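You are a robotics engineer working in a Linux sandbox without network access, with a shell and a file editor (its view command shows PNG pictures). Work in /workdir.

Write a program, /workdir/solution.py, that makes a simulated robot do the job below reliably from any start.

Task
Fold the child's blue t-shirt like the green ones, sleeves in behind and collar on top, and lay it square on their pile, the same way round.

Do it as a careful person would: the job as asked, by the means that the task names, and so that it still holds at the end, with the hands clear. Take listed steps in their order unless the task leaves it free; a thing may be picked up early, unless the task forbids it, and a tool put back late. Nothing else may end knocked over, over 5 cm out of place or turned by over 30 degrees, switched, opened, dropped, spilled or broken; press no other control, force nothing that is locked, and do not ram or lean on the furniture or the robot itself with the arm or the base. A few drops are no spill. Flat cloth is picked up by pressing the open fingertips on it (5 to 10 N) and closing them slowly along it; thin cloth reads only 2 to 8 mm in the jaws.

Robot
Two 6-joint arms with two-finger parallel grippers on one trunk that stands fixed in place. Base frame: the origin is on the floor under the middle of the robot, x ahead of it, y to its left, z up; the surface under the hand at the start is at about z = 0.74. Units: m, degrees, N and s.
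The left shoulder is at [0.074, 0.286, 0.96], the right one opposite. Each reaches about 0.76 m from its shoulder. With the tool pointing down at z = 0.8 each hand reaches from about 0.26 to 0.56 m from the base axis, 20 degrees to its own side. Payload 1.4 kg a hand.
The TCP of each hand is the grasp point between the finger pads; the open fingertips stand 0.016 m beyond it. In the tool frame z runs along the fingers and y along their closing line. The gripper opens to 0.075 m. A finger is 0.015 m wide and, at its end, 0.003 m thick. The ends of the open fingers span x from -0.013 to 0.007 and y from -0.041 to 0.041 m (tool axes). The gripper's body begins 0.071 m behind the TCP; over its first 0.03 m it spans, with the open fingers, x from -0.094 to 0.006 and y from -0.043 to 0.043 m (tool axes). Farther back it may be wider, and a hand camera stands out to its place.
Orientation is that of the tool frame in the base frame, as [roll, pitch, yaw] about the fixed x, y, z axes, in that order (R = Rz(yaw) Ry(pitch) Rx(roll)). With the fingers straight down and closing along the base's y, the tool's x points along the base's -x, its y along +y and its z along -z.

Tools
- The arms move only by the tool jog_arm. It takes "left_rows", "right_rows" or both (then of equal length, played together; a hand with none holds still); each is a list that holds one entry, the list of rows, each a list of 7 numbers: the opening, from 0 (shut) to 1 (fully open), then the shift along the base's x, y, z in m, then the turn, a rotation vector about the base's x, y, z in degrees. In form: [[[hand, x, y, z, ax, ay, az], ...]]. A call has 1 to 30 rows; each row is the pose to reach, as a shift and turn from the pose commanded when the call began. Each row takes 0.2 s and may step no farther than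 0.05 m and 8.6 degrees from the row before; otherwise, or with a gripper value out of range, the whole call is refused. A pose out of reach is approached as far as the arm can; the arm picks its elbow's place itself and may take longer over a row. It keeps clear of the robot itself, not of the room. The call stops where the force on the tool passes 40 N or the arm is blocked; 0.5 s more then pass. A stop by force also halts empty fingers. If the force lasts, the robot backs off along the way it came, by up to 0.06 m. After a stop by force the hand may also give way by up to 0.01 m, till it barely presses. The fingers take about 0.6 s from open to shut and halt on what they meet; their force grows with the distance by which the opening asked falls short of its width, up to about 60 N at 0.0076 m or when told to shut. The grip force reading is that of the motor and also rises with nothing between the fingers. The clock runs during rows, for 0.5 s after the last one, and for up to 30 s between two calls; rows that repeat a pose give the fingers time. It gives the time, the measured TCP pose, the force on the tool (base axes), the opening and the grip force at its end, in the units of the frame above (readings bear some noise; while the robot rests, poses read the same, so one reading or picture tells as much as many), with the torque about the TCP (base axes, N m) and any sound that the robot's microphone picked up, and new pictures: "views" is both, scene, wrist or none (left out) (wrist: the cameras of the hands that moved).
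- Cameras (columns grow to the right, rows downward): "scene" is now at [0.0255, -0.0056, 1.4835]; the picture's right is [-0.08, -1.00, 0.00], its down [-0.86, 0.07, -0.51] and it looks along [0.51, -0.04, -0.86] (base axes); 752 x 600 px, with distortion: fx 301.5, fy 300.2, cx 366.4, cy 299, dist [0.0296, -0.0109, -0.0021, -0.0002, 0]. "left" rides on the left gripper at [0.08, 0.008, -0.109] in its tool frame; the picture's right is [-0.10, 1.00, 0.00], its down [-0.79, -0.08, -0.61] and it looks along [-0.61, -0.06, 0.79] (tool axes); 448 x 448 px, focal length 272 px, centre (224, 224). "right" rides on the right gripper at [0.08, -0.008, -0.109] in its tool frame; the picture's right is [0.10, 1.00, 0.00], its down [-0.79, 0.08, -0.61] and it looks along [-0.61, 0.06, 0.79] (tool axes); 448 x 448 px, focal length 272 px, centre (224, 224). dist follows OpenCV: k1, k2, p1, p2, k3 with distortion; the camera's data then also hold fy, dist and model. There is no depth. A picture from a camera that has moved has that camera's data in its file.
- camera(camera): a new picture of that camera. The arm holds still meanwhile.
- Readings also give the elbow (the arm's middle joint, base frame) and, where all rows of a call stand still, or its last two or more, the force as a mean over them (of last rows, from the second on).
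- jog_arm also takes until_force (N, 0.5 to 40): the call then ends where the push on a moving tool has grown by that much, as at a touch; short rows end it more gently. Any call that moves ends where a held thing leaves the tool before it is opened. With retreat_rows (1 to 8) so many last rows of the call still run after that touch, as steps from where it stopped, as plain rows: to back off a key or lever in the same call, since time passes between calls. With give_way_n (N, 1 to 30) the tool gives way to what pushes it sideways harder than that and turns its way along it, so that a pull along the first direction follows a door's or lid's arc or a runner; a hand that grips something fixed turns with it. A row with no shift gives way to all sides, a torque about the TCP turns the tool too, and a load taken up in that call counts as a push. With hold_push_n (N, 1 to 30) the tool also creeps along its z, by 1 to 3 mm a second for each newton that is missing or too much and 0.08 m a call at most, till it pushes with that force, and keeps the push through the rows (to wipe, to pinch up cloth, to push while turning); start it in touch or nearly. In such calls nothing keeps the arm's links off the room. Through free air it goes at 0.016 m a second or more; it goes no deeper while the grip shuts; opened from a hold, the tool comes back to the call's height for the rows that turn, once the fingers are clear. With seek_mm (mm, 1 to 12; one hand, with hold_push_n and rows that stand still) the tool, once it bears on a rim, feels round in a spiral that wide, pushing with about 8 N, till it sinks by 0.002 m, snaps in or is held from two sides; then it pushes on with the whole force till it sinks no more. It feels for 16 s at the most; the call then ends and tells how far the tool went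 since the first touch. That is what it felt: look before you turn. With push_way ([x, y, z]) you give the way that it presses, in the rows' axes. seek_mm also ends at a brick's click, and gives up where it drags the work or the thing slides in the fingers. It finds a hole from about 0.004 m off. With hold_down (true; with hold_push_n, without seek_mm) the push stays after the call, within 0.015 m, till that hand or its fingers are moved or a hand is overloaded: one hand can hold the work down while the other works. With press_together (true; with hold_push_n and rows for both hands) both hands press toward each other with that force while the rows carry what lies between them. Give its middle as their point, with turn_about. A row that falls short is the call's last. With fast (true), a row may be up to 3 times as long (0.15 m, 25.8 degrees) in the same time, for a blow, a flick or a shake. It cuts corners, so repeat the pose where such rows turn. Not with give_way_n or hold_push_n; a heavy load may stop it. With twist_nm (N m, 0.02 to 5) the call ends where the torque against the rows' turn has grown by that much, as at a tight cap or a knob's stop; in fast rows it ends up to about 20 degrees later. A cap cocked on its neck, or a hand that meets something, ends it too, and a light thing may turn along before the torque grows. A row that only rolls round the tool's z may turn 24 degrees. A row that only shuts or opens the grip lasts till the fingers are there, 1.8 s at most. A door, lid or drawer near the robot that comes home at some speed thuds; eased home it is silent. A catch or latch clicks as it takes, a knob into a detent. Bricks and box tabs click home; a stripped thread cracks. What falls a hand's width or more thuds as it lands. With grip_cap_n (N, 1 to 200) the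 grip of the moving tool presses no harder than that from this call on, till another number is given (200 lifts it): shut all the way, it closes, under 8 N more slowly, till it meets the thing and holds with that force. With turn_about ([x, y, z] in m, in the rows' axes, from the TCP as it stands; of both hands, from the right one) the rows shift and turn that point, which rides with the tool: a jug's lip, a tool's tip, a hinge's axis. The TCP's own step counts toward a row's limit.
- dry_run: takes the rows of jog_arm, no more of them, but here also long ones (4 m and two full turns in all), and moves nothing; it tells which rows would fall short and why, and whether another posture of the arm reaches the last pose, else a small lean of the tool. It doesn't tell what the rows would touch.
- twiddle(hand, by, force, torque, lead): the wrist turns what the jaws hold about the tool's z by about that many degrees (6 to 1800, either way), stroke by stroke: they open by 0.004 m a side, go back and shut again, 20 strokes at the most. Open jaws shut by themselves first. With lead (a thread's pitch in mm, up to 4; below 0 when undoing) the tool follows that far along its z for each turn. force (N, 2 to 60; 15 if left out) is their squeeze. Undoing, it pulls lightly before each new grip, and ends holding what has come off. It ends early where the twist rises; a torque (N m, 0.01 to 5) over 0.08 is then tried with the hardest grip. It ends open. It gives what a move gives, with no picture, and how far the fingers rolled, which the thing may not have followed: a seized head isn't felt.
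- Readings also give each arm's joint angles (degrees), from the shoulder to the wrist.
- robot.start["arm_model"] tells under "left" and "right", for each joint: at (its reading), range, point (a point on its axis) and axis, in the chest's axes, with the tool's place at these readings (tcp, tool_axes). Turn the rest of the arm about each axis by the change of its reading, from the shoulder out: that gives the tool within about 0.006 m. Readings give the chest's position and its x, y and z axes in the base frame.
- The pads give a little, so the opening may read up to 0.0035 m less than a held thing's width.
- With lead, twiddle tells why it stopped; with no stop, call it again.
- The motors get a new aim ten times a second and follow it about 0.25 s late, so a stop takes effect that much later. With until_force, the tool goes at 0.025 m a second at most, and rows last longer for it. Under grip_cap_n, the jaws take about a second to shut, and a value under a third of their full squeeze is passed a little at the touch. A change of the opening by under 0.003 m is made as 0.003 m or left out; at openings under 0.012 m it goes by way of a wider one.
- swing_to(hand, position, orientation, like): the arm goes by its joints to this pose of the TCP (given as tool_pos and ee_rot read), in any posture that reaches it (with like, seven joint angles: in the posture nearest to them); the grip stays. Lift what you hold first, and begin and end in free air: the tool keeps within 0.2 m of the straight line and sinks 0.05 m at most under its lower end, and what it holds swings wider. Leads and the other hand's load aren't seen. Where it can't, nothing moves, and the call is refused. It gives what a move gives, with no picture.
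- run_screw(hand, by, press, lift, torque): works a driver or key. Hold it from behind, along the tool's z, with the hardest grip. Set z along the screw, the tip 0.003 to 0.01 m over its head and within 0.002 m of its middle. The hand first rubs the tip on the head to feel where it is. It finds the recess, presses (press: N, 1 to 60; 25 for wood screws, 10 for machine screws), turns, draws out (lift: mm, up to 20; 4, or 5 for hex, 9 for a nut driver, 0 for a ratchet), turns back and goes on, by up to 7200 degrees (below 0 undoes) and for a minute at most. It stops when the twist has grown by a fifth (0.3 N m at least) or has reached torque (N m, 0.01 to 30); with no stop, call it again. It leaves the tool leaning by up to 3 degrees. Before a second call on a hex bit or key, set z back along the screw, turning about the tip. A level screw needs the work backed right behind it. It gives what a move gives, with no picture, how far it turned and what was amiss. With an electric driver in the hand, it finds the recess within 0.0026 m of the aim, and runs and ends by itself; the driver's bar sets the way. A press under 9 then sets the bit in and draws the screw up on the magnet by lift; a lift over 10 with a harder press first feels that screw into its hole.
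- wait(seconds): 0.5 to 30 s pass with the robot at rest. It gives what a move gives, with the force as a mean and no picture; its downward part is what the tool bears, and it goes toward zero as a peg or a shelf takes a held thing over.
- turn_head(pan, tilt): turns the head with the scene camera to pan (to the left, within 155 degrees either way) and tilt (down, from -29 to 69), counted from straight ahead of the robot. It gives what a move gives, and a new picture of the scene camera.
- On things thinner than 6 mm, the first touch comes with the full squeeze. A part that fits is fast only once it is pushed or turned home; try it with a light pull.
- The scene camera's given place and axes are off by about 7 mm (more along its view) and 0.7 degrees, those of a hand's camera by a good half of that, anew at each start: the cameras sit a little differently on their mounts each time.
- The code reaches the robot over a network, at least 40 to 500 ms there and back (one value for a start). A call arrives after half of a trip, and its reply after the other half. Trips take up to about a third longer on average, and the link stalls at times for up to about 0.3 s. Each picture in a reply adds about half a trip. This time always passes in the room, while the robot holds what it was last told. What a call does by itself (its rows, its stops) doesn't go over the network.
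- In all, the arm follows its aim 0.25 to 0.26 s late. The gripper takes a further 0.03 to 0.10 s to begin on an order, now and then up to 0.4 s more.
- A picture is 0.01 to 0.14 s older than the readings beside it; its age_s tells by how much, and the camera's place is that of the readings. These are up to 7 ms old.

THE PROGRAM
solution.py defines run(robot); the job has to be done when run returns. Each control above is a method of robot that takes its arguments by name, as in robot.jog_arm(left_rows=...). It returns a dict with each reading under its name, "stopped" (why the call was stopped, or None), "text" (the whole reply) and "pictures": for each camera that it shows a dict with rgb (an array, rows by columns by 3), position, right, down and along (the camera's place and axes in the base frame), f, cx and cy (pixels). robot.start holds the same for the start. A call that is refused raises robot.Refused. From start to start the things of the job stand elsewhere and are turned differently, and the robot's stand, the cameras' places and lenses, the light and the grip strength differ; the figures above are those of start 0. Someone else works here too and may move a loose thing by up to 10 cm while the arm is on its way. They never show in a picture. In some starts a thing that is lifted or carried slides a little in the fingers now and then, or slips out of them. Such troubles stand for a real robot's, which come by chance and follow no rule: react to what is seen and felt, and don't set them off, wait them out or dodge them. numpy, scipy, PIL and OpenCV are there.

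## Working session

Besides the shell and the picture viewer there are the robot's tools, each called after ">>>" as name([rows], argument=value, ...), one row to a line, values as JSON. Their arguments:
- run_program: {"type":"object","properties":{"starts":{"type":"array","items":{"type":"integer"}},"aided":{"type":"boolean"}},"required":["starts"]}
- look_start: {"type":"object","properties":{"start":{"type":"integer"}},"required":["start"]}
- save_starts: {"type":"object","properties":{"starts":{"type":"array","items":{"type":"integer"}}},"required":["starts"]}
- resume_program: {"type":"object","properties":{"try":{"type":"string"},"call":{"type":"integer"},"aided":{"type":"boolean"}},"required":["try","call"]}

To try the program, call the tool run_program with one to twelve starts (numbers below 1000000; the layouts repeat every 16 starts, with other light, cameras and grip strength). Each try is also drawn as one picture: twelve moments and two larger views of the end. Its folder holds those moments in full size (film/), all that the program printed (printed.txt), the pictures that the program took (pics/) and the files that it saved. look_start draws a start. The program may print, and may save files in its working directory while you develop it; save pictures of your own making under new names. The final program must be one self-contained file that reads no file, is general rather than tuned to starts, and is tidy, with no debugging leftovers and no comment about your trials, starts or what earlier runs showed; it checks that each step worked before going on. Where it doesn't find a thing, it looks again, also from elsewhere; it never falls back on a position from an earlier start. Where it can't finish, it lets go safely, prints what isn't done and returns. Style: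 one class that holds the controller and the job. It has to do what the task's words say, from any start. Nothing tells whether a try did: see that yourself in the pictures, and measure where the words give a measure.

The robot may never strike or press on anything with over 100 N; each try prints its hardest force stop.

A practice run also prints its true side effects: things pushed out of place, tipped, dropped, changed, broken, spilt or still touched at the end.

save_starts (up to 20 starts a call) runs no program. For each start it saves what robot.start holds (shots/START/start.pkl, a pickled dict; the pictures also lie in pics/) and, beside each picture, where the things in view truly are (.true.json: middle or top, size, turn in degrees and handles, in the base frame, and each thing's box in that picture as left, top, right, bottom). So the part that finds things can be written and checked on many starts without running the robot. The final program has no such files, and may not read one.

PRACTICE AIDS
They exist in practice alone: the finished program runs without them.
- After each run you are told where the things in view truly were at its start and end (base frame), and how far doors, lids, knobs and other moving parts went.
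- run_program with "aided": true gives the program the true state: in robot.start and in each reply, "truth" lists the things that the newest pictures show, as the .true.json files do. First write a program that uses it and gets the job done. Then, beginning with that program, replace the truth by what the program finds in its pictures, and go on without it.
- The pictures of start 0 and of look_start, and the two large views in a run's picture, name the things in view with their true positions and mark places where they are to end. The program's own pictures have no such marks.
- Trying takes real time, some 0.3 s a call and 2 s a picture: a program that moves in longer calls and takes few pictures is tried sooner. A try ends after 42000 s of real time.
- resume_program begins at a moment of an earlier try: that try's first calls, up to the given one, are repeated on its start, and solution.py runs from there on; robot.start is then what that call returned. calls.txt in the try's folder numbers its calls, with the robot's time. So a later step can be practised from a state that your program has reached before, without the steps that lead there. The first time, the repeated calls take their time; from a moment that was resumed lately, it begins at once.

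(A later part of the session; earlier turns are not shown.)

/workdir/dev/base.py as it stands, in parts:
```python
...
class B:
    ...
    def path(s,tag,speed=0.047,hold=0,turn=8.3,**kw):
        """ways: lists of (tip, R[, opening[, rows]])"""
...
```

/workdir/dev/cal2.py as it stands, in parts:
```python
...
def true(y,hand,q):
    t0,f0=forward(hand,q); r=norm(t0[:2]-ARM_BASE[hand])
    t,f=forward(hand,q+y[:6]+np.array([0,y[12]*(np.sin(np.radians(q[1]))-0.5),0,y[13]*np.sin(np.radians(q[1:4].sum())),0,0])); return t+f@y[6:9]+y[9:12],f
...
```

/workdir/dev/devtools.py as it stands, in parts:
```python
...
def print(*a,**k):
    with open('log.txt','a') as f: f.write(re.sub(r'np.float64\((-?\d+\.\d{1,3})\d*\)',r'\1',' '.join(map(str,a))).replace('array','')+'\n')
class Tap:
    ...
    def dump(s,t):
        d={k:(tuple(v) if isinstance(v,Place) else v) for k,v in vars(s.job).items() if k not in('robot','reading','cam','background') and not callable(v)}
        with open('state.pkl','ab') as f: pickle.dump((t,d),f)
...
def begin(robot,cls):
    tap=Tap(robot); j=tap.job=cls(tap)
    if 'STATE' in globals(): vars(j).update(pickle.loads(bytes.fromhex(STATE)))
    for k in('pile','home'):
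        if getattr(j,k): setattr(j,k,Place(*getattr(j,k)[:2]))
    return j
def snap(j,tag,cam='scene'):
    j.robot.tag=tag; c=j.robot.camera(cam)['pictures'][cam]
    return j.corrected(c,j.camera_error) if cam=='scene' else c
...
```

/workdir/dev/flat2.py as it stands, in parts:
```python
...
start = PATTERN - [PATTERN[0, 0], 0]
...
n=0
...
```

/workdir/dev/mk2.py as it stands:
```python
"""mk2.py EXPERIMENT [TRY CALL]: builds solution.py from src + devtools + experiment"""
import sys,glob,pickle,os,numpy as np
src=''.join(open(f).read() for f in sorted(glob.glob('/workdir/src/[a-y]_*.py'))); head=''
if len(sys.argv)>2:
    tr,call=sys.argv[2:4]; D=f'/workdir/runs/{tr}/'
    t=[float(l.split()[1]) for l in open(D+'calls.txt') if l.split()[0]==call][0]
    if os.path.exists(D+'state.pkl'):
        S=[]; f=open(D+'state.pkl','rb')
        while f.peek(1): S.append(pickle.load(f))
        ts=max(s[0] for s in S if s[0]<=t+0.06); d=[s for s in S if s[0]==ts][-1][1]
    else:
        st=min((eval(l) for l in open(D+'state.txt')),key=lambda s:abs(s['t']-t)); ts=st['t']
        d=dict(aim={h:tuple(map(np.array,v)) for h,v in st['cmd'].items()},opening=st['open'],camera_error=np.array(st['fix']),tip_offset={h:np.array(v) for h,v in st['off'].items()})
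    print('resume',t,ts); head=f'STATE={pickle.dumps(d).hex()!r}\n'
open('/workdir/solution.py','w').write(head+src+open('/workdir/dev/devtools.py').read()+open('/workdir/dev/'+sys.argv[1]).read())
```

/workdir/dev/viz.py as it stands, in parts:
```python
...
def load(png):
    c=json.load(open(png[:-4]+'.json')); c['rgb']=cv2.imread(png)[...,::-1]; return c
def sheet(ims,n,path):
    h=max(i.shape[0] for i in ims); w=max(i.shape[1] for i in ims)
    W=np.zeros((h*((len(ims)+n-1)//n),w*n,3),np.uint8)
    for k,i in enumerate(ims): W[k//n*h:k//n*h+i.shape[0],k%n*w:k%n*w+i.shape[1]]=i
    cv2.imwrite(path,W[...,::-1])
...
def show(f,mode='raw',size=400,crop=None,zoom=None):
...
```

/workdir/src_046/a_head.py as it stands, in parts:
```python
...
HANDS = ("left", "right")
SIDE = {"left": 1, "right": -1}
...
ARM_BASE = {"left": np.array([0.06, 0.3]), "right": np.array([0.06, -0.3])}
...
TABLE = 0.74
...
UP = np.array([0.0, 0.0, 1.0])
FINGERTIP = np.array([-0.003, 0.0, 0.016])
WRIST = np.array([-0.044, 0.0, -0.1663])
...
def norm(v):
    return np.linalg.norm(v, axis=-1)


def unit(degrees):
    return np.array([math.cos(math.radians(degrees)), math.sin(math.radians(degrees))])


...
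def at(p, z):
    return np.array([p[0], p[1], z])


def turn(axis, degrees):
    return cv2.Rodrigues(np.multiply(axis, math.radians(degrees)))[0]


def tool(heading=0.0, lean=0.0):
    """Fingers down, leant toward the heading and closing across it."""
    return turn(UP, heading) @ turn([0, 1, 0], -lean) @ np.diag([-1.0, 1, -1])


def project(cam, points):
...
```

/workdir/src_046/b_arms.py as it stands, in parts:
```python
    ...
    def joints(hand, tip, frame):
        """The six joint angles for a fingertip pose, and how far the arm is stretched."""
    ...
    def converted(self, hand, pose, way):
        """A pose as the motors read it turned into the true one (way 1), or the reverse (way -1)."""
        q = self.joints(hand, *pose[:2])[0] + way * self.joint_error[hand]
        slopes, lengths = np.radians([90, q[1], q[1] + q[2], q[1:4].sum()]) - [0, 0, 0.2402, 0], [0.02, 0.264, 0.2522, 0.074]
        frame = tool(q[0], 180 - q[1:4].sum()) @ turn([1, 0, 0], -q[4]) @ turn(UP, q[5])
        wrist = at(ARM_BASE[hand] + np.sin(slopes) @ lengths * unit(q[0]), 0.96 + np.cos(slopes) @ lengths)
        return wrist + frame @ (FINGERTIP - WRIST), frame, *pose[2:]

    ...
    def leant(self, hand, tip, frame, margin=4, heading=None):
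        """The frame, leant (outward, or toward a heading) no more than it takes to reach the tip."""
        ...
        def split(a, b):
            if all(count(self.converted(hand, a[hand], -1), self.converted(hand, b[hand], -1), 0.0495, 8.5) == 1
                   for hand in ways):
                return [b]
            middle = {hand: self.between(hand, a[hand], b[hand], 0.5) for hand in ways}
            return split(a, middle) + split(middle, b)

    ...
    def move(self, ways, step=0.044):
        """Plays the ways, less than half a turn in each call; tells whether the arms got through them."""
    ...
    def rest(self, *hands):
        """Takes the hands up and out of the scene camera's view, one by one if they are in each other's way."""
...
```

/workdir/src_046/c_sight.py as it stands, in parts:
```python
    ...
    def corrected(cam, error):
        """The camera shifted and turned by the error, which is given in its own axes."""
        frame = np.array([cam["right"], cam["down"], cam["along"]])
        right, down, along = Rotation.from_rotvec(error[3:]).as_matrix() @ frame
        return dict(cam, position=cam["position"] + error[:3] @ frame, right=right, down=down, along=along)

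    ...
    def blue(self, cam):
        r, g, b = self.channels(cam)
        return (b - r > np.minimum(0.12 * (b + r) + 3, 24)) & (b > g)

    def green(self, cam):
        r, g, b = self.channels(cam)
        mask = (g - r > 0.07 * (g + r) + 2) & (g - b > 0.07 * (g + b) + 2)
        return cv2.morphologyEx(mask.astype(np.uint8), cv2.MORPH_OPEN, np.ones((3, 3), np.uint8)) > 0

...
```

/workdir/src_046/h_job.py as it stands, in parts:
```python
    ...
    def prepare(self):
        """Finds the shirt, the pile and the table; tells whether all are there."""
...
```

```bash
cd /workdir; cat > dev/vp.py <<'EOF'
import sys; sys.path.insert(0,'/workdir/dev'); from lib import *
def true_turn(c,yaw=0.0,show=None):
    g=cv2.cvtColor(np.ascontiguousarray(c['rgb']),cv2.COLOR_RGB2GRAY); g2=cv2.createCLAHE(4,(4,4)).apply(cv2.GaussianBlur(g,(0,0),0.8))
    L=cv2.createLineSegmentDetector().detect(g2)[0].reshape(-1,4); n=norm(L[:,:2]-L[:,2:]); 
    bad=cv2.dilate((j.blue(c)|j.green(c)).astype(np.uint8),np.ones((9,9)))
    m=((L[:,:2]+L[:,2:])/2).astype(int).clip(0,447); k=(n>22)&(bad[m[:,1],m[:,0]]==0); L,n=L[k],n[k]
    F=np.array([c['right'],c['down'],c['along']])
    ray=lambda p:np.c_[(p-[c['cx'],c['cy']])/c['f'],np.ones(len(p))]@F
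    N=np.cross(ray(L[:,:2]),ray(L[:,2:])); N/=norm(N)[:,None]; A=turn(UP,yaw)
    def res(x): return np.abs(N@turn(x,1).T@A).min(axis=1)*n
    best=min((least_squares(res,x0,loss='cauchy',f_scale=0.4) for x0 in np.random.default_rng(0).normal(0,3,(30,3))),key=lambda r:r.cost)
    ok=res(best.x)<0.8; ax=np.abs(N@turn(best.x,1).T@A).argmin(axis=1)
    sd=np.sqrt(np.diag(np.linalg.pinv(best.jac.T@best.jac)))*0.4
    if show is not None:
        im=np.ascontiguousarray(c['rgb']).copy()
        for l,o,a in zip(L.astype(int),ok,ax): cv2.line(im,tuple(l[:2].tolist()),tuple(l[2:].tolist()),[(255,0,0),(0,255,0),(0,0,255)][a] if o else (255,255,0),1)
        show.append(im)
    return best.x,sd,[int((ok&(ax==a)).sum()) for a in range(3)]
if __name__=='__main__':
  ims=[]
  for f in sorted(sum((glob.glob(a) for a in sys.argv[1:]),[])):
    c=load(f); h='left' if '_left_' in f else 'right'
    ax_=np.array([[-0.10*SIDE[h],1,0],[-0.79,-0.08*SIDE[h],-0.61],[-0.61,-0.06*SIDE[h],0.79]])
    c0=R_.start['pictures'][h]; R0=Rotation.from_euler('xyz',R_.start[h+'_ee_rot'],degrees=True).as_matrix(); M=np.array([c0['right'],c0['down'],c0['along']])@R0
    read=np.array([c['right'],c['down'],c['along']]).T@M
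    x,sd,cnt=true_turn(c,c['table'][0] if c['table'] else 0,ims); true=turn(x,1)@read; est=c['Rs'][h]
    rv=lambda R:Rotation.from_matrix(R).as_rotvec(degrees=True)
    print(f[-40:],'true-read(tool)',rv(read.T@true).round(1),'est-read(tool)',rv(read.T@est).round(1),'level err',round(np.degrees(true[2,1]-est[2,1]),1),'uncal',round(np.degrees(true[2,1]-read[2,1]),1),sd.round(1),cnt)
  viz.sheet(ims[:16],4,'/workdir/tmp/r.png')
EOF
python dev/vp.py 'runs/04[78]_start108/p*_left_*.pkl' 'runs/04[78]_start108/p*_right_*.pkl'
```

```text
runs/047_start108/p003_left_mid1.pkl true-read(tool) [3.1 3.6 2.3] est-read(tool) [ 0.1  3.6 -2.2] level err -0.3 uncal -1.5 [0.2 0.1 0.6] [28, 14, 4]
runs/047_start108/p005_left_mid2.pkl true-read(tool) [1.8 4.3 0.7] est-read(tool) [-0.7  3.6 -2. ] level err -0.8 uncal -1.2 [0.1 0.1 0.3] [26, 16, 6]
runs/047_start108/p007_left_mid3.pkl true-read(tool) [ 1.4  4.2 -0.5] est-read(tool) [-1.2  3.5 -1.9] level err -1.5 uncal -1.4 [0.2 0.1 0.3] [20, 28, 3]
runs/048_start108/p002_left_held.pkl true-read(tool) [ 0.6  4.3 -0.7] est-read(tool) [-1.7  3.3 -1.7] level err -1.5 uncal -0.9 [0.1 0.2 0.2] [16, 34, 7]
runs/048_start108/p003_right_held.pkl true-read(tool) [ 0.7  0.1 -0.7] est-read(tool) [ 0.6  0.9 -0.3] level err -0.3 uncal -0.9 [0.1 0.1 0.3] [18, 23, 11]
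```

```bash
cd /workdir; cat dev/hdr.py > dev/w3.py; cat >> dev/w3.py <<'EOF'
def run(robot):
    j=begin(robot,J)
    try:
        j.prepare(); pickle.dump((j.background,j.cam,j.camera_error,j.joint_error),open('seen.pkl','wb'))
        for h in HANDS:
            for x,y,hd,ln in((0.7,0.14,-14,50),(0.61,-0.07,-34,50),(0.5,-0.15,-45,45),(0.54,0.08,-90,30),(0.3,0.08,-115,30),(0.35,0.15,-60,20),(0.42,0.23,0,10)):
                tip=np.array([x,y*SIDE[h],0.85]); fr=j.leant(h,tip,tool(hd*SIDE[h],ln))
                j.move({h:[(tip+0.05*UP,fr),(tip,fr),(tip,fr,None,2)]}); snap(j,'vp',h)
            j.rest(h)
    except Exception: print(traceback.format_exc())
EOF
python dev/mk2.py w3.py
```

```text
(no output)
```

>>> run_program(starts=[96,113,107,109,89,103,101,99], aided=true)

```text
start 96: the program ran to its end; ended at 160 s after 97 calls; force stops 0; side effects: none; picture: runs/051_start96/film.png
truly, at the start (base frame, m): blue t-shirt middle [0.461, -0.023, 0.766], its own corners (two of the hem, then the upper outer ends) [[0.478, -0.031, 0.741], [0.449, 0.029, 0.741], [0.431, 0.067, 0.745], [0.52, -0.102, 0.741]], the middle of its top edge [0.471, 0.092, 0.741], 24% lying open
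truly, at the end (base frame, m): blue t-shirt middle [0.461, -0.023, 0.766], its own corners (two of the hem, then the upper outer ends) [[0.478, -0.031, 0.741], [0.449, 0.029, 0.741], [0.431, 0.067, 0.745], [0.52, -0.102, 0.741]], the middle of its top edge [0.471, 0.092, 0.741], 24% lying open; folded green t-shirt middle [0.497, -0.509, 0.771], turned -76.0 degrees; folded green t-shirt middle [0.496, -0.5, 0.75], turned -78.0 degrees

start 113: the program ran to its end; ended at 130 s after 100 calls; force stops 0; side effects: none; picture: runs/051_start113/film.png
truly, at the start (base frame, m): blue t-shirt middle [0.412, -0.279, 0.766], its own corners (two of the hem, then the upper outer ends) [[0.421, -0.296, 0.741], [0.435, -0.23, 0.741], [0.443, -0.189, 0.745], [0.412, -0.378, 0.741]], the middle of its top edge [0.49, -0.194, 0.741], 24% lying open; folded green t-shirt middle [0.137, -0.625, 0.771], turned -134.0 degrees; folded green t-shirt middle [0.138, -0.622, 0.75], turned -137.0 degrees
truly, at the end (base frame, m): blue t-shirt middle [0.412, -0.279, 0.766], its own corners (two of the hem, then the upper outer ends) [[0.421, -0.296, 0.741], [0.435, -0.23, 0.741], [0.443, -0.189, 0.745], [0.412, -0.378, 0.741]], the middle of its top edge [0.49, -0.194, 0.741], 24% lying open; folded green t-shirt middle [0.137, -0.625, 0.771], turned -134.0 degrees; folded green t-shirt middle [0.138, -0.622, 0.75], turned -137.0 degrees

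start 107: the program ran to its end; ended at 147 s after 97 calls; force stops 0; side effects: none; picture: runs/051_start107/film.png
truly, at the start (base frame, m): blue t-shirt middle [0.527, -0.16, 0.766], its own corners (two of the hem, then the upper outer ends) [[0.546, -0.164, 0.741], [0.504, -0.112, 0.741], [0.478, -0.079, 0.745], [0.603, -0.224, 0.741]], the middle of its top edge [0.511, -0.046, 0.741], 24% lying open; folded green t-shirt middle [0.421, -0.469, 0.771], turned -88.0 degrees; folded green t-shirt middle [0.419, -0.465, 0.75], turned -90.0 degrees
truly, at the end (base frame, m): blue t-shirt middle [0.527, -0.16, 0.766], its own corners (two of the hem, then the upper outer ends) [[0.546, -0.164, 0.741], [0.504, -0.112, 0.741], [0.478, -0.079, 0.745], [0.603, -0.224, 0.741]], the middle of its top edge [0.511, -0.046, 0.741], 24% lying open; folded green t-shirt middle [0.421, -0.469, 0.771], turned -88.0 degrees; folded green t-shirt middle [0.419, -0.465, 0.75], turned -90.0 degrees

start 109: the program ran to its end; ended at 121 s after 97 calls; force stops 0; side effects: none; picture: runs/051_start109/film.png
truly, at the start (base frame, m): blue t-shirt middle [0.436, 0.221, 0.766], its own corners (two of the hem, then the upper outer ends) [[0.451, 0.21, 0.741], [0.434, 0.275, 0.741], [0.423, 0.316, 0.745], [0.478, 0.132, 0.741]], the middle of its top edge [0.468, 0.332, 0.741], 24% lying open; folded green t-shirt middle [0.538, -0.224, 0.771], turned -66.0 degrees; folded green t-shirt middle [0.535, -0.222, 0.75], turned -69.0 degrees
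truly, at the end (base frame, m): blue t-shirt middle [0.436, 0.221, 0.766], its own corners (two of the hem, then the upper outer ends) [[0.451, 0.21, 0.741], [0.434, 0.275, 0.741], [0.423, 0.316, 0.745], [0.478, 0.132, 0.741]], the middle of its top edge [0.468, 0.332, 0.741], 24% lying open

start 89: the program ran to its end; ended at 153 s after 97 calls; force stops 0; side effects: none; picture: runs/051_start89/film.png
truly, at the start (base frame, m): blue t-shirt middle [0.454, -0.022, 0.766], its own corners (two of the hem, then the upper outer ends) [[0.472, -0.027, 0.741], [0.432, 0.027, 0.741], [0.407, 0.06, 0.745], [0.527, -0.089, 0.741]], the middle of its top edge [0.442, 0.092, 0.741], 24% lying open; folded green t-shirt middle [0.462, -0.37, 0.771], turned -86.0 degrees; folded green t-shirt middle [0.462, -0.365, 0.75], turned -89.0 degrees
truly, at the end (base frame, m): blue t-shirt middle [0.454, -0.022, 0.766], its own corners (two of the hem, then the upper outer ends) [[0.472, -0.027, 0.741], [0.432, 0.027, 0.741], [0.407, 0.06, 0.745], [0.527, -0.089, 0.741]], the middle of its top edge [0.442, 0.092, 0.741], 24% lying open; folded green t-shirt middle [0.462, -0.37, 0.771], turned -86.0 degrees; folded green t-shirt middle [0.462, -0.365, 0.75], turned -89.0 degrees

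start 103: the program ran to its end; ended at 112 s after 97 calls; force stops 0; side effects: none; picture: runs/051_start103/film.png
truly, at the start (base frame, m): blue t-shirt middle [0.445, -0.035, 0.766], its own corners (two of the hem, then the upper outer ends) [[0.462, -0.044, 0.741], [0.435, 0.018, 0.741], [0.417, 0.056, 0.745], [0.503, -0.116, 0.741]], the middle of its top edge [0.458, 0.079, 0.741], 24% lying open; folded green t-shirt middle [0.48, -0.357, 0.771], turned -86.0 degrees; folded green t-shirt middle [0.481, -0.352, 0.75], turned -89.0 degrees
truly, at the end (base frame, m): blue t-shirt middle [0.445, -0.035, 0.766], its own corners (two of the hem, then the upper outer ends) [[0.462, -0.044, 0.741], [0.435, 0.018, 0.741], [0.417, 0.056, 0.745], [0.503, -0.116, 0.741]], the middle of its top edge [0.458, 0.079, 0.741], 24% lying open; folded green t-shirt middle [0.48, -0.357, 0.771], turned -86.0 degrees; folded green t-shirt middle [0.481, -0.352, 0.75], turned -89.0 degrees

start 101: the program ran to its end; ended at 132 s after 97 calls; force stops 0; side effects: none; picture: runs/051_start101/film.png
truly, at the start (base frame, m): blue t-shirt middle [0.461, 0.237, 0.766], its own corners (two of the hem, then the upper outer ends) [[0.477, 0.247, 0.741], [0.411, 0.257, 0.741], [0.369, 0.263, 0.745], [0.56, 0.242, 0.741]], the middle of its top edge [0.372, 0.31, 0.741], 24% lying open
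truly, at the end (base frame, m): blue t-shirt middle [0.461, 0.237, 0.766], its own corners (two of the hem, then the upper outer ends) [[0.477, 0.247, 0.741], [0.411, 0.257, 0.741], [0.369, 0.263, 0.745], [0.56, 0.242, 0.741]], the middle of its top edge [0.372, 0.31, 0.741], 24% lying open

start 99: the program ran to its end; ended at 131 s after 97 calls; force stops 0; side effects: none; picture: runs/051_start99/film.png
truly, at the start (base frame, m): blue t-shirt middle [0.488, 0.094, 0.766], its own corners (two of the hem, then the upper outer ends) [[0.507, 0.095, 0.741], [0.452, 0.134, 0.741], [0.418, 0.158, 0.745], [0.579, 0.054, 0.741]], the middle of its top edge [0.441, 0.199, 0.741], 24% lying open; folded green t-shirt middle [0.537, -0.32, 0.771], turned -96.0 degrees; folded green t-shirt middle [0.536, -0.322, 0.75], turned -98.0 degrees
truly, at the end (base frame, m): blue t-shirt middle [0.488, 0.094, 0.766], its own corners (two of the hem, then the upper outer ends) [[0.507, 0.095, 0.741], [0.452, 0.134, 0.741], [0.418, 0.158, 0.745], [0.579, 0.054, 0.741]], the middle of its top edge [0.441, 0.199, 0.741], 24% lying open
```

```bash
cd /workdir; python dev/vp.py 'runs/051_*/p*_vp.pkl' | sed 's/runs.051_start//; s/_vp.pkl//'
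```

```text
101/p024_left true-read(tool) [24.4 10.8 26.1] est-read(tool) [-0.7  0.3 -1. ] level err 1.2 uncal 0.9 [0.3 0.1 0.6] [27, 11, 2]
101/p025_left true-read(tool) [ 8.8 -0.4  8.2] est-read(tool) [-0.7  0.3 -1. ] level err 1.0 uncal 0.7 [0.2 0.2 0.2] [30, 6, 9]
101/p026_left true-read(tool) [-0.3  1.8  2.9] est-read(tool) [-0.7  0.3 -1. ] level err 2.4 uncal 2.2 [0.3 0.1 0.2] [28, 23, 12]
101/p027_left true-read(tool) [-19.4   2.3 -35.5] est-read(tool) [-0.2  0.4 -1.2] level err 0.0 uncal -0.4 [0.2 0.2 0.7] [21, 7, 13]
101/p028_left true-read(tool) [1.7 1.8 2.2] est-read(tool) [-0.1  0.4 -1.2] level err 0.1 uncal -0.4 [0.2 0.2 0.2] [4, 25, 15]
101/p029_left true-read(tool) [5.2 3.9 4.2] est-read(tool) [-0.3  0.5 -1.2] level err -3.5 uncal -3.6 [0.2 0.3 0.5] [17, 20, 3]
101/p030_left true-read(tool) [ 8.4 -3.9 40. ] est-read(tool) [-0.5  0.3 -1.1] level err 0.3 uncal 0.6 [0.2 0.2 0.6] [20, 14, 1]
101/p031_right true-read(tool) [-0.5 -0.5 -0.5] est-read(tool) [ 0.1 -0.1  1.5] level err -1.2 uncal -0.1 [0.1 0.1 0.3] [22, 27, 3]
101/p032_right true-read(tool) [ -9.7 -11.4  -7.2] est-read(tool) [ 0.1 -0.1  1.5] level err -1.5 uncal -0.4 [0.1 0.1 0.5] [4, 27, 3]
101/p033_right true-read(tool) [  0.8 -34.1  -0.9] est-read(tool) [ 0.1 -0.1  1.5] level err -2.1 uncal -1.1 [0.5 0.5 0.2] [6, 43, 0]
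101/p034_right true-read(tool) [-3.9  3.7  2. ] est-read(tool) [0.1 0.2 1.4] level err 3.8 uncal 4.4 [0.2 0.2 0.2] [12, 18, 2]
101/p035_right true-read(tool) [-0.1 -0.1 -0.6] est-read(tool) [0.1 0.3 1.5] level err -0.8 uncal -0.2 [0.1 0.1 0.2] [7, 36, 22]
101/p036_right true-read(tool) [-3.2  2.5 -1. ] est-read(tool) [0.2 0.1 1.6] level err 2.4 uncal 2.7 [0.2 0.3 0.2] [13, 28, 2]
101/p037_right true-read(tool) [-0.5 -1.3 -0.2] est-read(tool) [ 0.1 -0.1  1.6] level err 0.2 uncal 0.4 [0.2 0.1 0.1] [14, 26, 7]
103/p024_left true-read(tool) [-11.2 -20.   -7.3] est-read(tool) [ 0.2 -0.5 -5.4] level err 3.5 uncal -0.7 [0.2 0.3 0.4] [9, 38, 0]
103/p025_left true-read(tool) [-24.5   0.2 -24.4] est-read(tool) [ 0.1 -0.5 -5.4] level err 1.1 uncal -3.1 [0.3 0.2 0.4] [12, 31, 7]
103/p026_left true-read(tool) [-3.8  8.3  6.7] est-read(tool) [ 0.2 -0.5 -5.4] level err 11.2 uncal 7.2 [0.3 0.2 0.6] [23, 10, 0]
103/p027_left true-read(tool) [ 1.1 -0.9 -3.2] est-read(tool) [-0.5 -0.4 -5.2] level err -0.4 uncal -2.6 [0.1 0.1 0.3] [20, 20, 2]
103/p028_left true-read(tool) [-1.3 -0.9 -2.4] est-read(tool) [-0.5 -0.3 -5.2] level err 2.0 uncal -0.1 [0.1 0.2 0.3] [15, 14, 10]
103/p029_left true-read(tool) [-1.1 -1.2 -2.1] est-read(tool) [-0.2 -0.6 -5.3] level err 2.0 uncal 0.3 [0.3 0.1 0.4] [9, 13, 7]
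103/p030_left true-read(tool) [ 0.6  9.3 -5.7] est-read(tool) [ 0.3 -0.5 -5.5] level err 0.2 uncal -1.1 [0.3 0.8 0.7] [3, 31, 1]
103/p031_right true-read(tool) [ 11.6 -18.2   8.2] est-read(tool) [-0.2  0.5  7. ] level err -4.1 uncal 1.4 [0.3 0.2 0.5] [8, 34, 0]
103/p032_right true-read(tool) [-11.9  18.1  12.6] est-read(tool) [-0.2  0.4  7. ] level err 11.5 uncal 17.0 [0.1 0.2 0.2] [5, 35, 2]
103/p033_right true-read(tool) [ -0.4  15.  -10.5] est-read(tool) [-0.3  0.5  7.1] level err -11.3 uncal -6.0 [0.4 0.3 0.5] [12, 12, 5]
103/p034_right true-read(tool) [-1.  -2.9  4.1] est-read(tool) [ 0.  -1.   7.6] level err -0.7 uncal 3.0 [0.2 0.2 0.4] [20, 21, 4]
103/p035_right true-read(tool) [ 0.6 -2.4  2.5] est-read(tool) [ 0.3 -1.3  7.5] level err -2.6 uncal 0.8 [0.2 0.3 0.3] [12, 17, 13]
103/p036_right true-read(tool) [-0.3 -2.3  2.3] est-read(tool) [-0.8 -0.4  7.6] level err -2.3 uncal 1.1 [0.2 0.2 0.3] [15, 22, 4]
103/p037_right true-read(tool) [-3.1 22.8  5.9] est-read(tool) [-1.2  0.7  7.6] level err 0.5 uncal 3.0 [0.3 1.9 0.6] [3, 38, 3]
107/p024_left true-read(tool) [-14.1 -16.9 -14.4] est-read(tool) [-1.3 -0.5 -8.2] level err 0.5 uncal -4.8 [0.1 0.1 0.3] [12, 36, 1]
107/p025_left true-read(tool) [-27.5   0.2 -29.3] est-read(tool) [-1.3 -0.5 -8.2] level err 0.3 uncal -5.1 [0.2 0.2 0.3] [8, 31, 7]
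107/p026_left true-read(tool) [-8.  12.1  2.4] est-read(tool) [-1.3 -0.4 -8.2] level err 12.5 uncal 7.6 [0.3 0.1 0.3] [17, 14, 0]
107/p027_left true-read(tool) [-0.5 -0.3 -7.3] est-read(tool) [-0.9  1.  -8. ] level err -0.1 uncal -3.4 [0.1 0.1 0.3] [30, 12, 3]
107/p028_left true-read(tool) [-2.   0.5 -6.2] est-read(tool) [-0.6  1.2 -8. ] level err 2.1 uncal -1.4 [0.1 0.2 0.2] [15, 12, 14]
107/p029_left true-read(tool) [-1.8 -0.9 -6.3] est-read(tool) [-1.4  0.3 -8.1] level err 1.0 uncal -0.6 [0.2 0.1 0.2] [12, 22, 10]
107/p030_left true-read(tool) [ -2.3   2.1 -10.4] est-read(tool) [-1.3 -0.7 -8.2] level err 0.8 uncal 0.7 [0.1 0.4 0.3] [2, 37, 3]
107/p031_right true-read(tool) [ 10.8 -13.1   7.5] est-read(tool) [-0.   1.   4.4] level err -2.8 uncal 0.7 [0.1 0.2 0.4] [11, 26, 0]
107/p032_right true-read(tool) [-9.7 17.3  8.7] est-read(tool) [-0.   1.   4.4] level err 9.5 uncal 12.9 [0.2 0.3 0.3] [11, 35, 3]
107/p033_right true-read(tool) [ -1.1  18.3 -13.8] est-read(tool) [0.1 1.  4.5] level err -10.5 uncal -7.3 [0.3 0.2 0.4] [12, 10, 5]
107/p034_right true-read(tool) [-2.2 -0.6  1.6] est-read(tool) [-0.4 -0.5  5.2] level err -0.3 uncal 2.7 [0.2 0.2 0.4] [25, 23, 14]
107/p035_right true-read(tool) [-1.8 -1.5  2. ] est-read(tool) [-0.3 -0.6  5.2] level err -0.3 uncal 2.5 [0.2 0.2 0.2] [8, 15, 21]
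107/p036_right true-read(tool) [-1.   0.4  0.3] est-read(tool) [-0.8  0.3  5.1] level err -1.5 uncal 1.0 [0.2 0.3 0.2] [14, 22, 4]
107/p037_right true-read(tool) [-0.6 11.5  5.2] est-read(tool) [-0.6  1.2  4.9] level err -0.5 uncal 1.1 [0.2 1.1 0.4] [3, 36, 2]
109/p024_left true-read(tool) [-12.5 -13.9  -6.1] est-read(tool) [-0.9 -0.2 -3.6] level err 3.8 uncal 1.6 [0.1 0.3 0.2] [12, 33, 1]
109/p025_left true-read(tool) [-1.6  0.9 -0.1] est-read(tool) [-0.9 -0.2 -3.6] level err 3.1 uncal 0.9 [0.1 0.2 0.5] [14, 18, 7]
109/p026_left true-read(tool) [-7.9 12.3  7.9] est-read(tool) [-0.8 -0.2 -3.6] level err 13.0 uncal 11.0 [0.2 0.1 0.5] [18, 9, 1]
109/p027_left true-read(tool) [ 0.2  0.2 -2. ] est-read(tool) [-0.7  0.1 -3.6] level err 0.1 uncal -1.2 [0.2 0.1 0.3] [26, 17, 4]
109/p028_left true-read(tool) [-0.9  0.5 -0.9] est-read(tool) [-0.7  0.2 -3.6] level err 1.6 uncal 0.4 [0.1 0.1 0.3] [20, 17, 21]
109/p029_left true-read(tool) [-1.   0.5 -0.4] est-read(tool) [-0.6 -0.1 -3.7] level err 1.5 uncal 0.8 [0.2 0.1 0.2] [14, 16, 9]
109/p030_left true-read(tool) [-0.6 15.  -5.8] est-read(tool) [-0.4 -0.3 -3.8] level err 0.6 uncal 0.3 [0.2 1.4 0.6] [0, 35, 6]
109/p031_right true-read(tool) [ 10.2 -13.8  12.3] est-read(tool) [-0.9 -0.6  8.2] level err -2.1 uncal 4.7 [0.2 0.3 0.3] [6, 35, 1]
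109/p032_right true-read(tool) [-12.7  16.6  14. ] est-read(tool) [-1.  -0.6  8.1] level err 11.8 uncal 18.6 [0.1 0.3 0.4] [6, 23, 0]
109/p033_right true-read(tool) [ -2.7  13.7 -10.7] est-read(tool) [-1.  -0.6  8.2] level err -10.6 uncal -4.2 [0.3 0.3 0.5] [8, 13, 1]
109/p034_right true-read(tool) [-1.1 -2.9  5.2] est-read(tool) [ 0.4 -1.5  8. ] level err -0.0 uncal 3.6 [0.2 0.1 0.5] [19, 23, 8]
109/p035_right true-read(tool) [ 1.5 -2.3  3.8] est-read(tool) [ 0.8 -1.5  8.1] level err -2.7 uncal 0.5 [0.2 0.2 0.4] [11, 14, 18]
109/p036_right true-read(tool) [-1.  -2.6  4.5] est-read(tool) [-0.7 -1.3  8.3] level err -0.9 uncal 2.5 [0.2 0.2 0.3] [6, 17, 9]
109/p037_right true-read(tool) [-3.1 22.6  6.8] est-read(tool) [-1.5 -0.3  8.4] level err -0.1 uncal 2.9 [0.4 0.4 0.8] [0, 31, 6]
113/p025_left true-read(tool) [-6.2 22.3  3.5] est-read(tool) [-1.6  1.5 -7.3] level err 11.5 uncal 6.9 [0.2 0.2 0.3] [9, 39, 1]
113/p026_left true-read(tool) [ 7.3 14.5  1.4] est-read(tool) [-1.5  1.5 -7.2] level err 0.3 uncal -4.3 [0.2 0.2 0.5] [8, 37, 3]
113/p027_left true-read(tool) [-0.8 -0.7 -2.9] est-read(tool) [-1.4  1.5 -7.3] level err 2.7 uncal -1.6 [0.4 0.5 0.4] [5, 44, 1]
113/p028_left true-read(tool) [ 0.8  1.3 -5.8] est-read(tool) [ 0.3  0.8 -8.2] level err 0.7 uncal -3.7 [0.2 0.2 0.3] [11, 21, 8]
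113/p029_left true-read(tool) [ 1.2  0.4 -6. ] est-read(tool) [ 0.3  0.6 -8.2] level err 0.3 uncal -4.1 [0.1 0.2 0.2] [12, 26, 19]
113/p030_left true-read(tool) [-0.3 -1.5 -4.7] est-read(tool) [ 0.1  1.2 -8. ] level err 1.4 uncal -1.5 [0.2 0.2 0.3] [10, 44, 1]
113/p031_left true-read(tool) [-0.5  2.1 -4.7] est-read(tool) [-0.9  1.4 -7.7] level err 0.2 uncal -0.4 [0.1 0.2 0.1] [5, 38, 15]
113/p032_right true-read(tool) [-8.9  6.5  4.8] est-read(tool) [-0.7 -1.  -2.4] level err 10.9 uncal 9.5 [0.2 0.2 0.3] [12, 20, 3]
113/p033_right true-read(tool) [-1.5 -1.3 -5. ] est-read(tool) [-0.6 -1.1 -2.4] level err -1.4 uncal -2.9 [0.2 0.2 0.3] [20, 40, 24]
113/p034_right true-read(tool) [-1.3 -1.2 -4.9] est-read(tool) [-0.5 -1.  -2.4] level err -1.2 uncal -2.5 [0.2 0.1 0.2] [28, 59, 25]
113/p035_right true-read(tool) [ 2.1  0.7 -5.5] est-read(tool) [ 0.6 -0.4 -3.1] level err -2.5 uncal -4.5 [0.2 0.2 0.4] [14, 22, 13]
113/p036_right true-read(tool) [ 1.7  2.2 -6. ] est-read(tool) [ 0.6 -0.1 -3.1] level err -2.3 uncal -4.4 [0.2 0.2 0.1] [7, 42, 15]
113/p037_right true-read(tool) [ 0.9 -0.9 -5.5] est-read(tool) [ 0.3 -0.9 -2.7] level err -1.5 uncal -2.7 [0.2 0.2 0.2] [15, 24, 9]
113/p038_right true-read(tool) [ 4.8 -8.  27.7] est-read(tool) [-0.5 -1.  -2.5] level err 1.6 uncal 1.6 [0.2 0.2 0.5] [11, 17, 3]
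89/p024_left true-read(tool) [-10.1   0.   -7.5] est-read(tool) [-0.3 -1.5  0. ] level err 0.8 uncal 1.0 [0.2 0.1 0.5] [9, 28, 1]
89/p025_left true-read(tool) [-0.3 -0.9  3. ] est-read(tool) [-0.2 -1.6  0. ] level err 2.3 uncal 2.5 [0.1 0.3 0.2] [10, 26, 6]
89/p026_left true-read(tool) [-6.2 10.1 11.7] est-read(tool) [-0.2 -1.5  0. ] level err 11.9 uncal 12.1 [0.2 0.2 0.4] [17, 10, 4]
89/p027_left true-read(tool) [-0.7  0.2  2.2] est-read(tool) [-1.2  0.   0.9] level err 0.3 uncal 1.7 [0.2 0.1 0.4] [29, 19, 8]
89/p028_left true-read(tool) [-1.8  1.1  2.9] est-read(tool) [-1.2  0.3  1. ] level err 1.5 uncal 3.0 [0.2 0.2 0.2] [17, 19, 14]
89/p029_left true-read(tool) [-2.2 -1.   2.9] est-read(tool) [-1.1 -1.   0.5] level err 1.8 uncal 3.0 [0.3 0.1 0.4] [15, 14, 5]
89/p030_left true-read(tool) [-1.7 34.8 -1.4] est-read(tool) [-0.2 -1.6  0.2] level err 1.7 uncal 1.9 [0.2 0.6 0.3] [2, 33, 5]
89/p031_right true-read(tool) [12.8 -9.5  6.3] est-read(tool) [0.9 7.1 2.6] level err -1.9 uncal -0.3 [0.2 0.1 0.5] [4, 29, 0]
89/p032_right true-read(tool) [-8.2 24.5  9.4] est-read(tool) [0.8 7.1 2.7] level err 10.6 uncal 12.3 [0.1 0.2 0.1] [8, 30, 2]
89/p033_right true-read(tool) [-33.2  -3.4 -17.6] est-read(tool) [1.  7.2 2.7] level err 3.6 uncal 5.0 [0.3 0.2 0.3] [23, 10, 5]
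89/p034_right true-read(tool) [-6.7  2.8  3.6] est-read(tool) [-5.2  2.8  6.3] level err -0.2 uncal 7.5 [0.3 0.1 0.5] [28, 14, 10]
89/p035_right true-read(tool) [-6.1  0.8  3.5] est-read(tool) [-5.6  1.4  6.5] level err -1.0 uncal 7.1 [0.2 0.2 0.3] [18, 13, 17]
89/p036_right true-read(tool) [-3.3  5.3  1. ] est-read(tool) [-3.3  6.   4.4] level err -1.3 uncal 3.5 [0.2 0.1 0.6] [7, 14, 5]
89/p037_right true-read(tool) [2.2 0.9 1.8] est-read(tool) [1.7 6.9 2.9] level err -0.7 uncal -1.6 [0.1 0.3 0.5] [7, 32, 2]
96/p024_left true-read(tool) [-10.7 -18.3  -5.6] est-read(tool) [ 1.  -0.  -2.9] level err 3.4 uncal 0.6 [0.1 0.2 0.3] [6, 24, 1]
96/p025_left true-read(tool) [ 1.1 -0.5  1. ] est-read(tool) [ 0.9 -0.1 -2.9] level err 2.9 uncal 0.0 [0.1 0.4 0.2] [7, 27, 9]
96/p026_left true-read(tool) [-23.3  12.2 -27.5] est-read(tool) [ 1.1 -0.1 -3. ] level err 3.2 uncal 0.3 [0.3 0.2 0.6] [5, 20, 3]
96/p027_left true-read(tool) [ 0.9 -2.2 -0.6] est-read(tool) [-0.  -1.6 -3.1] level err 0.4 uncal -1.1 [0.2 0.1 0.4] [22, 15, 3]
96/p028_left true-read(tool) [-1.2 -1.8  0.7] est-read(tool) [-0.4 -1.6 -3.1] level err 2.6 uncal 1.4 [0.2 0.2 0.3] [13, 10, 8]
96/p029_left true-read(tool) [-0.5 -1.6  1. ] est-read(tool) [ 1.  -1.  -3.2] level err 2.7 uncal 0.8 [0.2 0.2 0.3] [7, 18, 8]
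96/p030_left true-read(tool) [ 2.1 17.8 -2. ] est-read(tool) [ 1.5  0.2 -3.2] level err -0.1 uncal -2.2 [0.2 1.1 0.4] [3, 34, 3]
96/p031_right true-read(tool) [ 10.7 -15.6  10.1] est-read(tool) [-0.1  1.7  9.1] level err -3.6 uncal 3.5 [0.1 0.1 0.3] [10, 30, 0]
96/p032_right true-read(tool) [-2.7  2.7  4.9] est-read(tool) [-0.1  1.8  9.1] level err -1.6 uncal 5.5 [0.2 0.2 0.2] [11, 35, 4]
96/p033_right true-read(tool) [-2.6  2.8  4.3] est-read(tool) [-0.1  1.8  9.2] level err -1.8 uncal 4.9 [0.2 0.1 0.4] [10, 17, 6]
96/p034_right true-read(tool) [-3.8 -1.2  7.2] est-read(tool) [-1.1 -0.  10.2] level err 0.9 uncal 6.9 [0.2 0.2 0.5] [17, 16, 6]
96/p035_right true-read(tool) [-1.8 -1.5  6.5] est-read(tool) [-1.  -0.4 10.2] level err -1.0 uncal 4.8 [0.2 0.1 0.3] [17, 15, 17]
96/p036_right true-read(tool) [-1.7  0.3  4.3] est-read(tool) [-1.2  0.9  9.8] level err -1.5 uncal 3.1 [0.3 0.2 0.4] [14, 12, 5]
96/p037_right true-read(tool) [-5.6 -6.6 -3.2] est-read(tool) [-0.4  1.8  9.4] level err 2.3 uncal 4.5 [0.2 0.2 0.4] [9, 25, 1]
99/p024_left true-read(tool) [-11.2 -11.8  -4.7] est-read(tool) [-0.5 -0.4  0.3] level err 1.9 uncal 2.4 [0.2 0.5 0.4] [4, 22, 0]
99/p025_left true-read(tool) [-0.4  0.9  2.9] est-read(tool) [-0.4 -0.4  0.3] level err 1.9 uncal 2.5 [0.1 0.1 0.4] [14, 14, 3]
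99/p026_left true-read(tool) [-0.5  0.7  3. ] est-read(tool) [-0.4 -0.4  0.4] level err 1.9 uncal 2.4 [0.1 0.1 0.4] [17, 10, 3]
99/p027_left true-read(tool) [0.4 0.4 2.7] est-read(tool) [-0.5  0.5  0.6] level err 0.2 uncal 1.0 [0.2 0.2 0.5] [26, 12, 6]
99/p028_left true-read(tool) [-0.4  0.7  3. ] est-read(tool) [-0.5  0.6  0.6] level err 1.1 uncal 1.8 [0.2 0.1 0.2] [14, 14, 10]
99/p029_left true-read(tool) [-0.7  0.6  2.9] est-read(tool) [-0.7  0.   0.5] level err 0.8 uncal 1.7 [0.2 0.1 0.2] [9, 23, 11]
99/p030_left true-read(tool) [-1.2 28.8 -0.4] est-read(tool) [-0.6 -0.6  0.5] level err 0.5 uncal 1.2 [0.2 0.6 0.3] [1, 30, 3]
99/p031_right true-read(tool) [ 10.5 -11.9   6.2] est-read(tool) [0.5 1.5 5.3] level err -4.1 uncal -0.3 [0.2 0.1 0.4] [9, 34, 1]
99/p032_right true-read(tool) [-0.2  2.7  0.7] est-read(tool) [0.5 1.5 5.3] level err -3.1 uncal 0.7 [0.1 0.1 0.2] [6, 28, 3]
99/p033_right true-read(tool) [-7.9 12.4  8.7] est-read(tool) [0.5 1.5 5.4] level err 8.1 uncal 11.6 [0.2 0.3 0.4] [7, 17, 2]
99/p034_right true-read(tool) [-2.4  0.7  2.7] est-read(tool) [-0.8  0.4  6.2] level err -0.3 uncal 3.5 [0.3 0.2 0.5] [23, 18, 6]
99/p035_right true-read(tool) [-1.3  0.8  2.3] est-read(tool) [-0.8  0.1  6.2] level err -1.5 uncal 2.3 [0.1 0.2 0.2] [16, 27, 18]
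99/p036_right true-read(tool) [-0.4  1.4  1.5] est-read(tool) [-0.7  1.1  5.9] level err -1.9 uncal 0.9 [0.2 0.1 0.1] [10, 34, 8]
99/p037_right true-read(tool) [ 0.1 12.8  5.7] est-read(tool) [0.2 1.5 5.6] level err -0.5 uncal 0.4 [0.2 0.6 0.5] [4, 36, 4]
```

```bash
cd /workdir; cat > dev/vp2.py <<'EOF'
import sys,os; sys.path.insert(0,'/workdir/dev'); from lib import *; import vp
rv=lambda R:Rotation.from_matrix(R).as_rotvec(degrees=True)
if not os.path.exists('tmp/vp.pkl'):
  D={}
  for d in sorted(glob.glob('runs/051_*')):
    seen,cam,ce,je=load(d+'/seen.pkl'); raw=load(glob.glob(d+'/p001*')[0]); ori={h:[] for h in HANDS}
    for f in sorted(glob.glob(d+'/p*_vp.pkl')):
        c=load(f); h='left' if '_left_' in f else 'right'
        c0=R_.start['pictures'][h]; R0=Rotation.from_euler('xyz',R_.start[h+'_ee_rot'],degrees=True).as_matrix(); M=np.array([c0['right'],c0['down'],c0['along']])@R0
        read=np.array([c['right'],c['down'],c['along']]).T@M
        x,sd,cnt=vp.true_turn(c,c['table'][0]); true=turn(x,1)@read; j.joint_error=je
        if norm(rv(true.T@c['Rs'][h]))<5.6 and min(cnt)>2: ori[h].append((j.converted(h,(c['tips'][h],c['Rs'][h]),-1),true))
    raw.pop('rgb'); D[d]=(seen,raw,ori)
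  pickle.dump(D,open('tmp/vp.pkl','wb'))
D=load('tmp/vp.pkl')
def fk(hand,q):
    slopes, lengths = np.radians([90, q[1], q[1] + q[2], q[1:4].sum()]) - [0, 0, 0.2402, 0], [0.02, 0.264, 0.2522, 0.074]
    frame = tool(q[0], 180 - q[1:4].sum()) @ turn([1, 0, 0], -q[4]) @ turn(UP, q[5])
    wrist = at(ARM_BASE[hand] + np.sin(slopes) @ lengths * unit(q[0]), 0.96 + np.cos(slopes) @ lengths)
    return wrist + frame @ (FINGERTIP - WRIST), frame
def conv(h,pose,e,p):
    q=j.joints(h,*pose)[0]; pitch=math.radians(180-q[1:4].sum()); yaw=math.radians(q[4])
    t4=math.sin(pitch); t5=math.sin(yaw)*math.cos(pitch); t6=pose[1][2,1]
    return fk(h,q+e+[0,0,0,p[4]*t4,p[5]*t5+p[7]*math.tanh(8*t5),p[6]*t6])
def calib(d,p):
    seen,raw,ori=D[d]
    def misfit(x):
        cam=j.corrected(raw,x[:6]); parts=[x/([0.007,0.007,0.014]+[0.01]*3+[3,3,5,8,4,4]*2)]
        for h,e in zip(HANDS,x[6:].reshape(2,6)):
            for pose,point,pixel in seen[h]:
                tip,frame=conv(h,pose,e,p); parts.append(project(cam,tip+frame@(point*[1+p[3],1,1]+np.array([p[0],p[1]*SIDE[h],p[2]])/1000))-pixel)
            for tip in (at(ARM_BASE[h]+[r,0],TABLE) for r in (0.32,0.42)): parts.append((conv(h,(tip,tool()),e,p)[0]-tip)/[0.008,0.008,0.0015])
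        return np.concatenate(parts)
    r=least_squares(misfit,np.zeros(18),loss='soft_l1',f_scale=2,x_scale=[0.01]*6+[1]*12,max_nfev=8); x=r.x; lev=[]
    for h,e in zip(HANDS,x[6:].reshape(2,6)):
        for pose,true in ori[h]:
            f=conv(h,pose,e,p)[1]; lev.append((SIDE[h]*np.degrees(true[2,1]-f[2,1]),rv(f.T@true)[1],abs(j.joints(h,*pose)[0][4])))
    return r.cost,lev
def test(p):
    R=[calib(d,p) for d in D]; L=np.array(sum((r[1] for r in R),[])); s=L[:,2]>15
    print(p,'cost',round(np.mean([r[0] for r in R]),2),'level radial %.1f±%.1f side %.1f±%.1f pitch %.1f±%.1f'%(L[~s,0].mean(),L[~s,0].std(),L[s,0].mean(),L[s,0].std(),L[:,1].mean(),L[:,1].std()),flush=True)
for a in sys.argv[1:]:
    p=np.zeros(8)
    for kv in a.split(','): k,v=kv.split('='); p[int(k)]=float(v)
    test(p)
EOF
python dev/vp2.py 0=0 0=2 0=-2 1=2 1=-2 2=2 2=-2 3=0.4 3=-0.4 4=-2 4=2 5=-2 5=2 6=2 6=-2 7=-1
```

```text
[0. 0. 0. 0. 0. 0. 0. 0.] cost 15.09 level radial 1.5±0.8 side 0.8±1.0 pitch 0.0±0.9
[2. 0. 0. 0. 0. 0. 0. 0.] cost 13.63 level radial 2.0±0.8 side 1.1±0.9 pitch 0.2±0.9
[-2.  0.  0.  0.  0.  0.  0.  0.] cost 19.15 level radial 1.3±0.8 side 0.8±1.0 pitch -0.2±0.9
[0. 2. 0. 0. 0. 0. 0. 0.] cost 16.4 level radial 2.6±1.1 side 1.9±1.0 pitch -0.0±0.9
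[ 0. -2.  0.  0.  0.  0.  0.  0.] cost 14.39 level radial 0.5±0.7 side -0.2±0.9 pitch 0.1±0.9
[0. 0. 2. 0. 0. 0. 0. 0.] cost 19.74 level radial 1.5±0.8 side 0.7±1.0 pitch 0.1±0.9
[ 0.  0. -2.  0.  0.  0.  0.  0.] cost 12.04 level radial 1.6±0.8 side 1.0±0.9 pitch -0.0±0.9
[0.  0.  0.  0.4 0.  0.  0.  0. ] cost 23.03 level radial 1.9±0.9 side 1.1±1.0 pitch 0.0±1.0
[ 0.   0.   0.  -0.4  0.   0.   0.   0. ] cost 11.67 level radial 1.1±0.7 side 0.4±1.0 pitch 0.1±0.8
[ 0.  0.  0.  0. -2.  0.  0.  0.] cost 23.72 level radial 1.4±1.1 side 0.7±1.0 pitch 0.2±1.5
[0. 0. 0. 0. 2. 0. 0. 0.] cost 16.44 level radial 1.5±0.8 side 0.8±0.9 pitch -0.2±1.0
[ 0.  0.  0.  0.  0. -2.  0.  0.] cost 12.07 level radial 1.7±0.9 side 1.3±1.0 pitch -0.8±1.0
[0. 0. 0. 0. 0. 2. 0. 0.] cost 23.45 level radial 1.6±0.8 side 0.7±1.0 pitch 0.8±0.8
[0. 0. 0. 0. 0. 0. 2. 0.] cost 15.09 level radial 1.5±0.8 side 0.8±1.0 pitch 0.0±0.9
[ 0.  0.  0.  0.  0.  0. -2.  0.] cost 15.08 level radial 1.6±0.8 side 0.9±0.9 pitch 0.0±0.9
[ 0.  0.  0.  0.  0.  0.  0. -1.] cost 12.88 level radial 1.8±0.9 side 1.6±1.0 pitch -0.9±1.0
```

```bash
cd /workdir; python dev/vp2.py 1=-2,3=-0.4 1=-1.5,3=-0.4,2=-1.5 1=-2,3=-0.4,2=-2 1=-2,3=-0.3,2=-1.5,0=1 1=-1.5,3=-0.6,2=-1.5 1=-2,3=-0.4,2=-1.5,4=0.7  1=-2,3=-0.4,2=-3
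```

```text
[ 0.  -2.   0.  -0.4  0.   0.   0.   0. ] cost 11.39 level radial 0.0±0.8 side -0.6±1.0 pitch 0.1±0.8
[ 0.  -1.5 -1.5 -0.4  0.   0.   0.   0. ] cost 10.26 level radial 0.3±0.8 side -0.2±0.9 pitch 0.0±0.8
[ 0.  -2.  -2.  -0.4  0.   0.   0.   0. ] cost 10.13 level radial 0.1±0.9 side -0.4±0.9 pitch 0.0±0.8
[ 1.  -2.  -1.5 -0.3  0.   0.   0.   0. ] cost 9.59 level radial 0.4±0.8 side -0.2±0.9 pitch 0.1±0.8
[ 0.  -1.5 -1.5 -0.6  0.   0.   0.   0. ] cost 11.26 level radial 0.1±0.9 side -0.4±1.0 pitch 0.0±0.8
[ 0.  -2.  -1.5 -0.4  0.7  0.   0.   0. ] cost 11.54 level radial 0.1±1.0 side -0.5±0.9 pitch -0.0±0.9
[ 0.  -2.  -3.  -0.4  0.   0.   0.   0. ] cost 10.25 level radial 0.1±0.9 side -0.3±0.9 pitch -0.0±0.8
```

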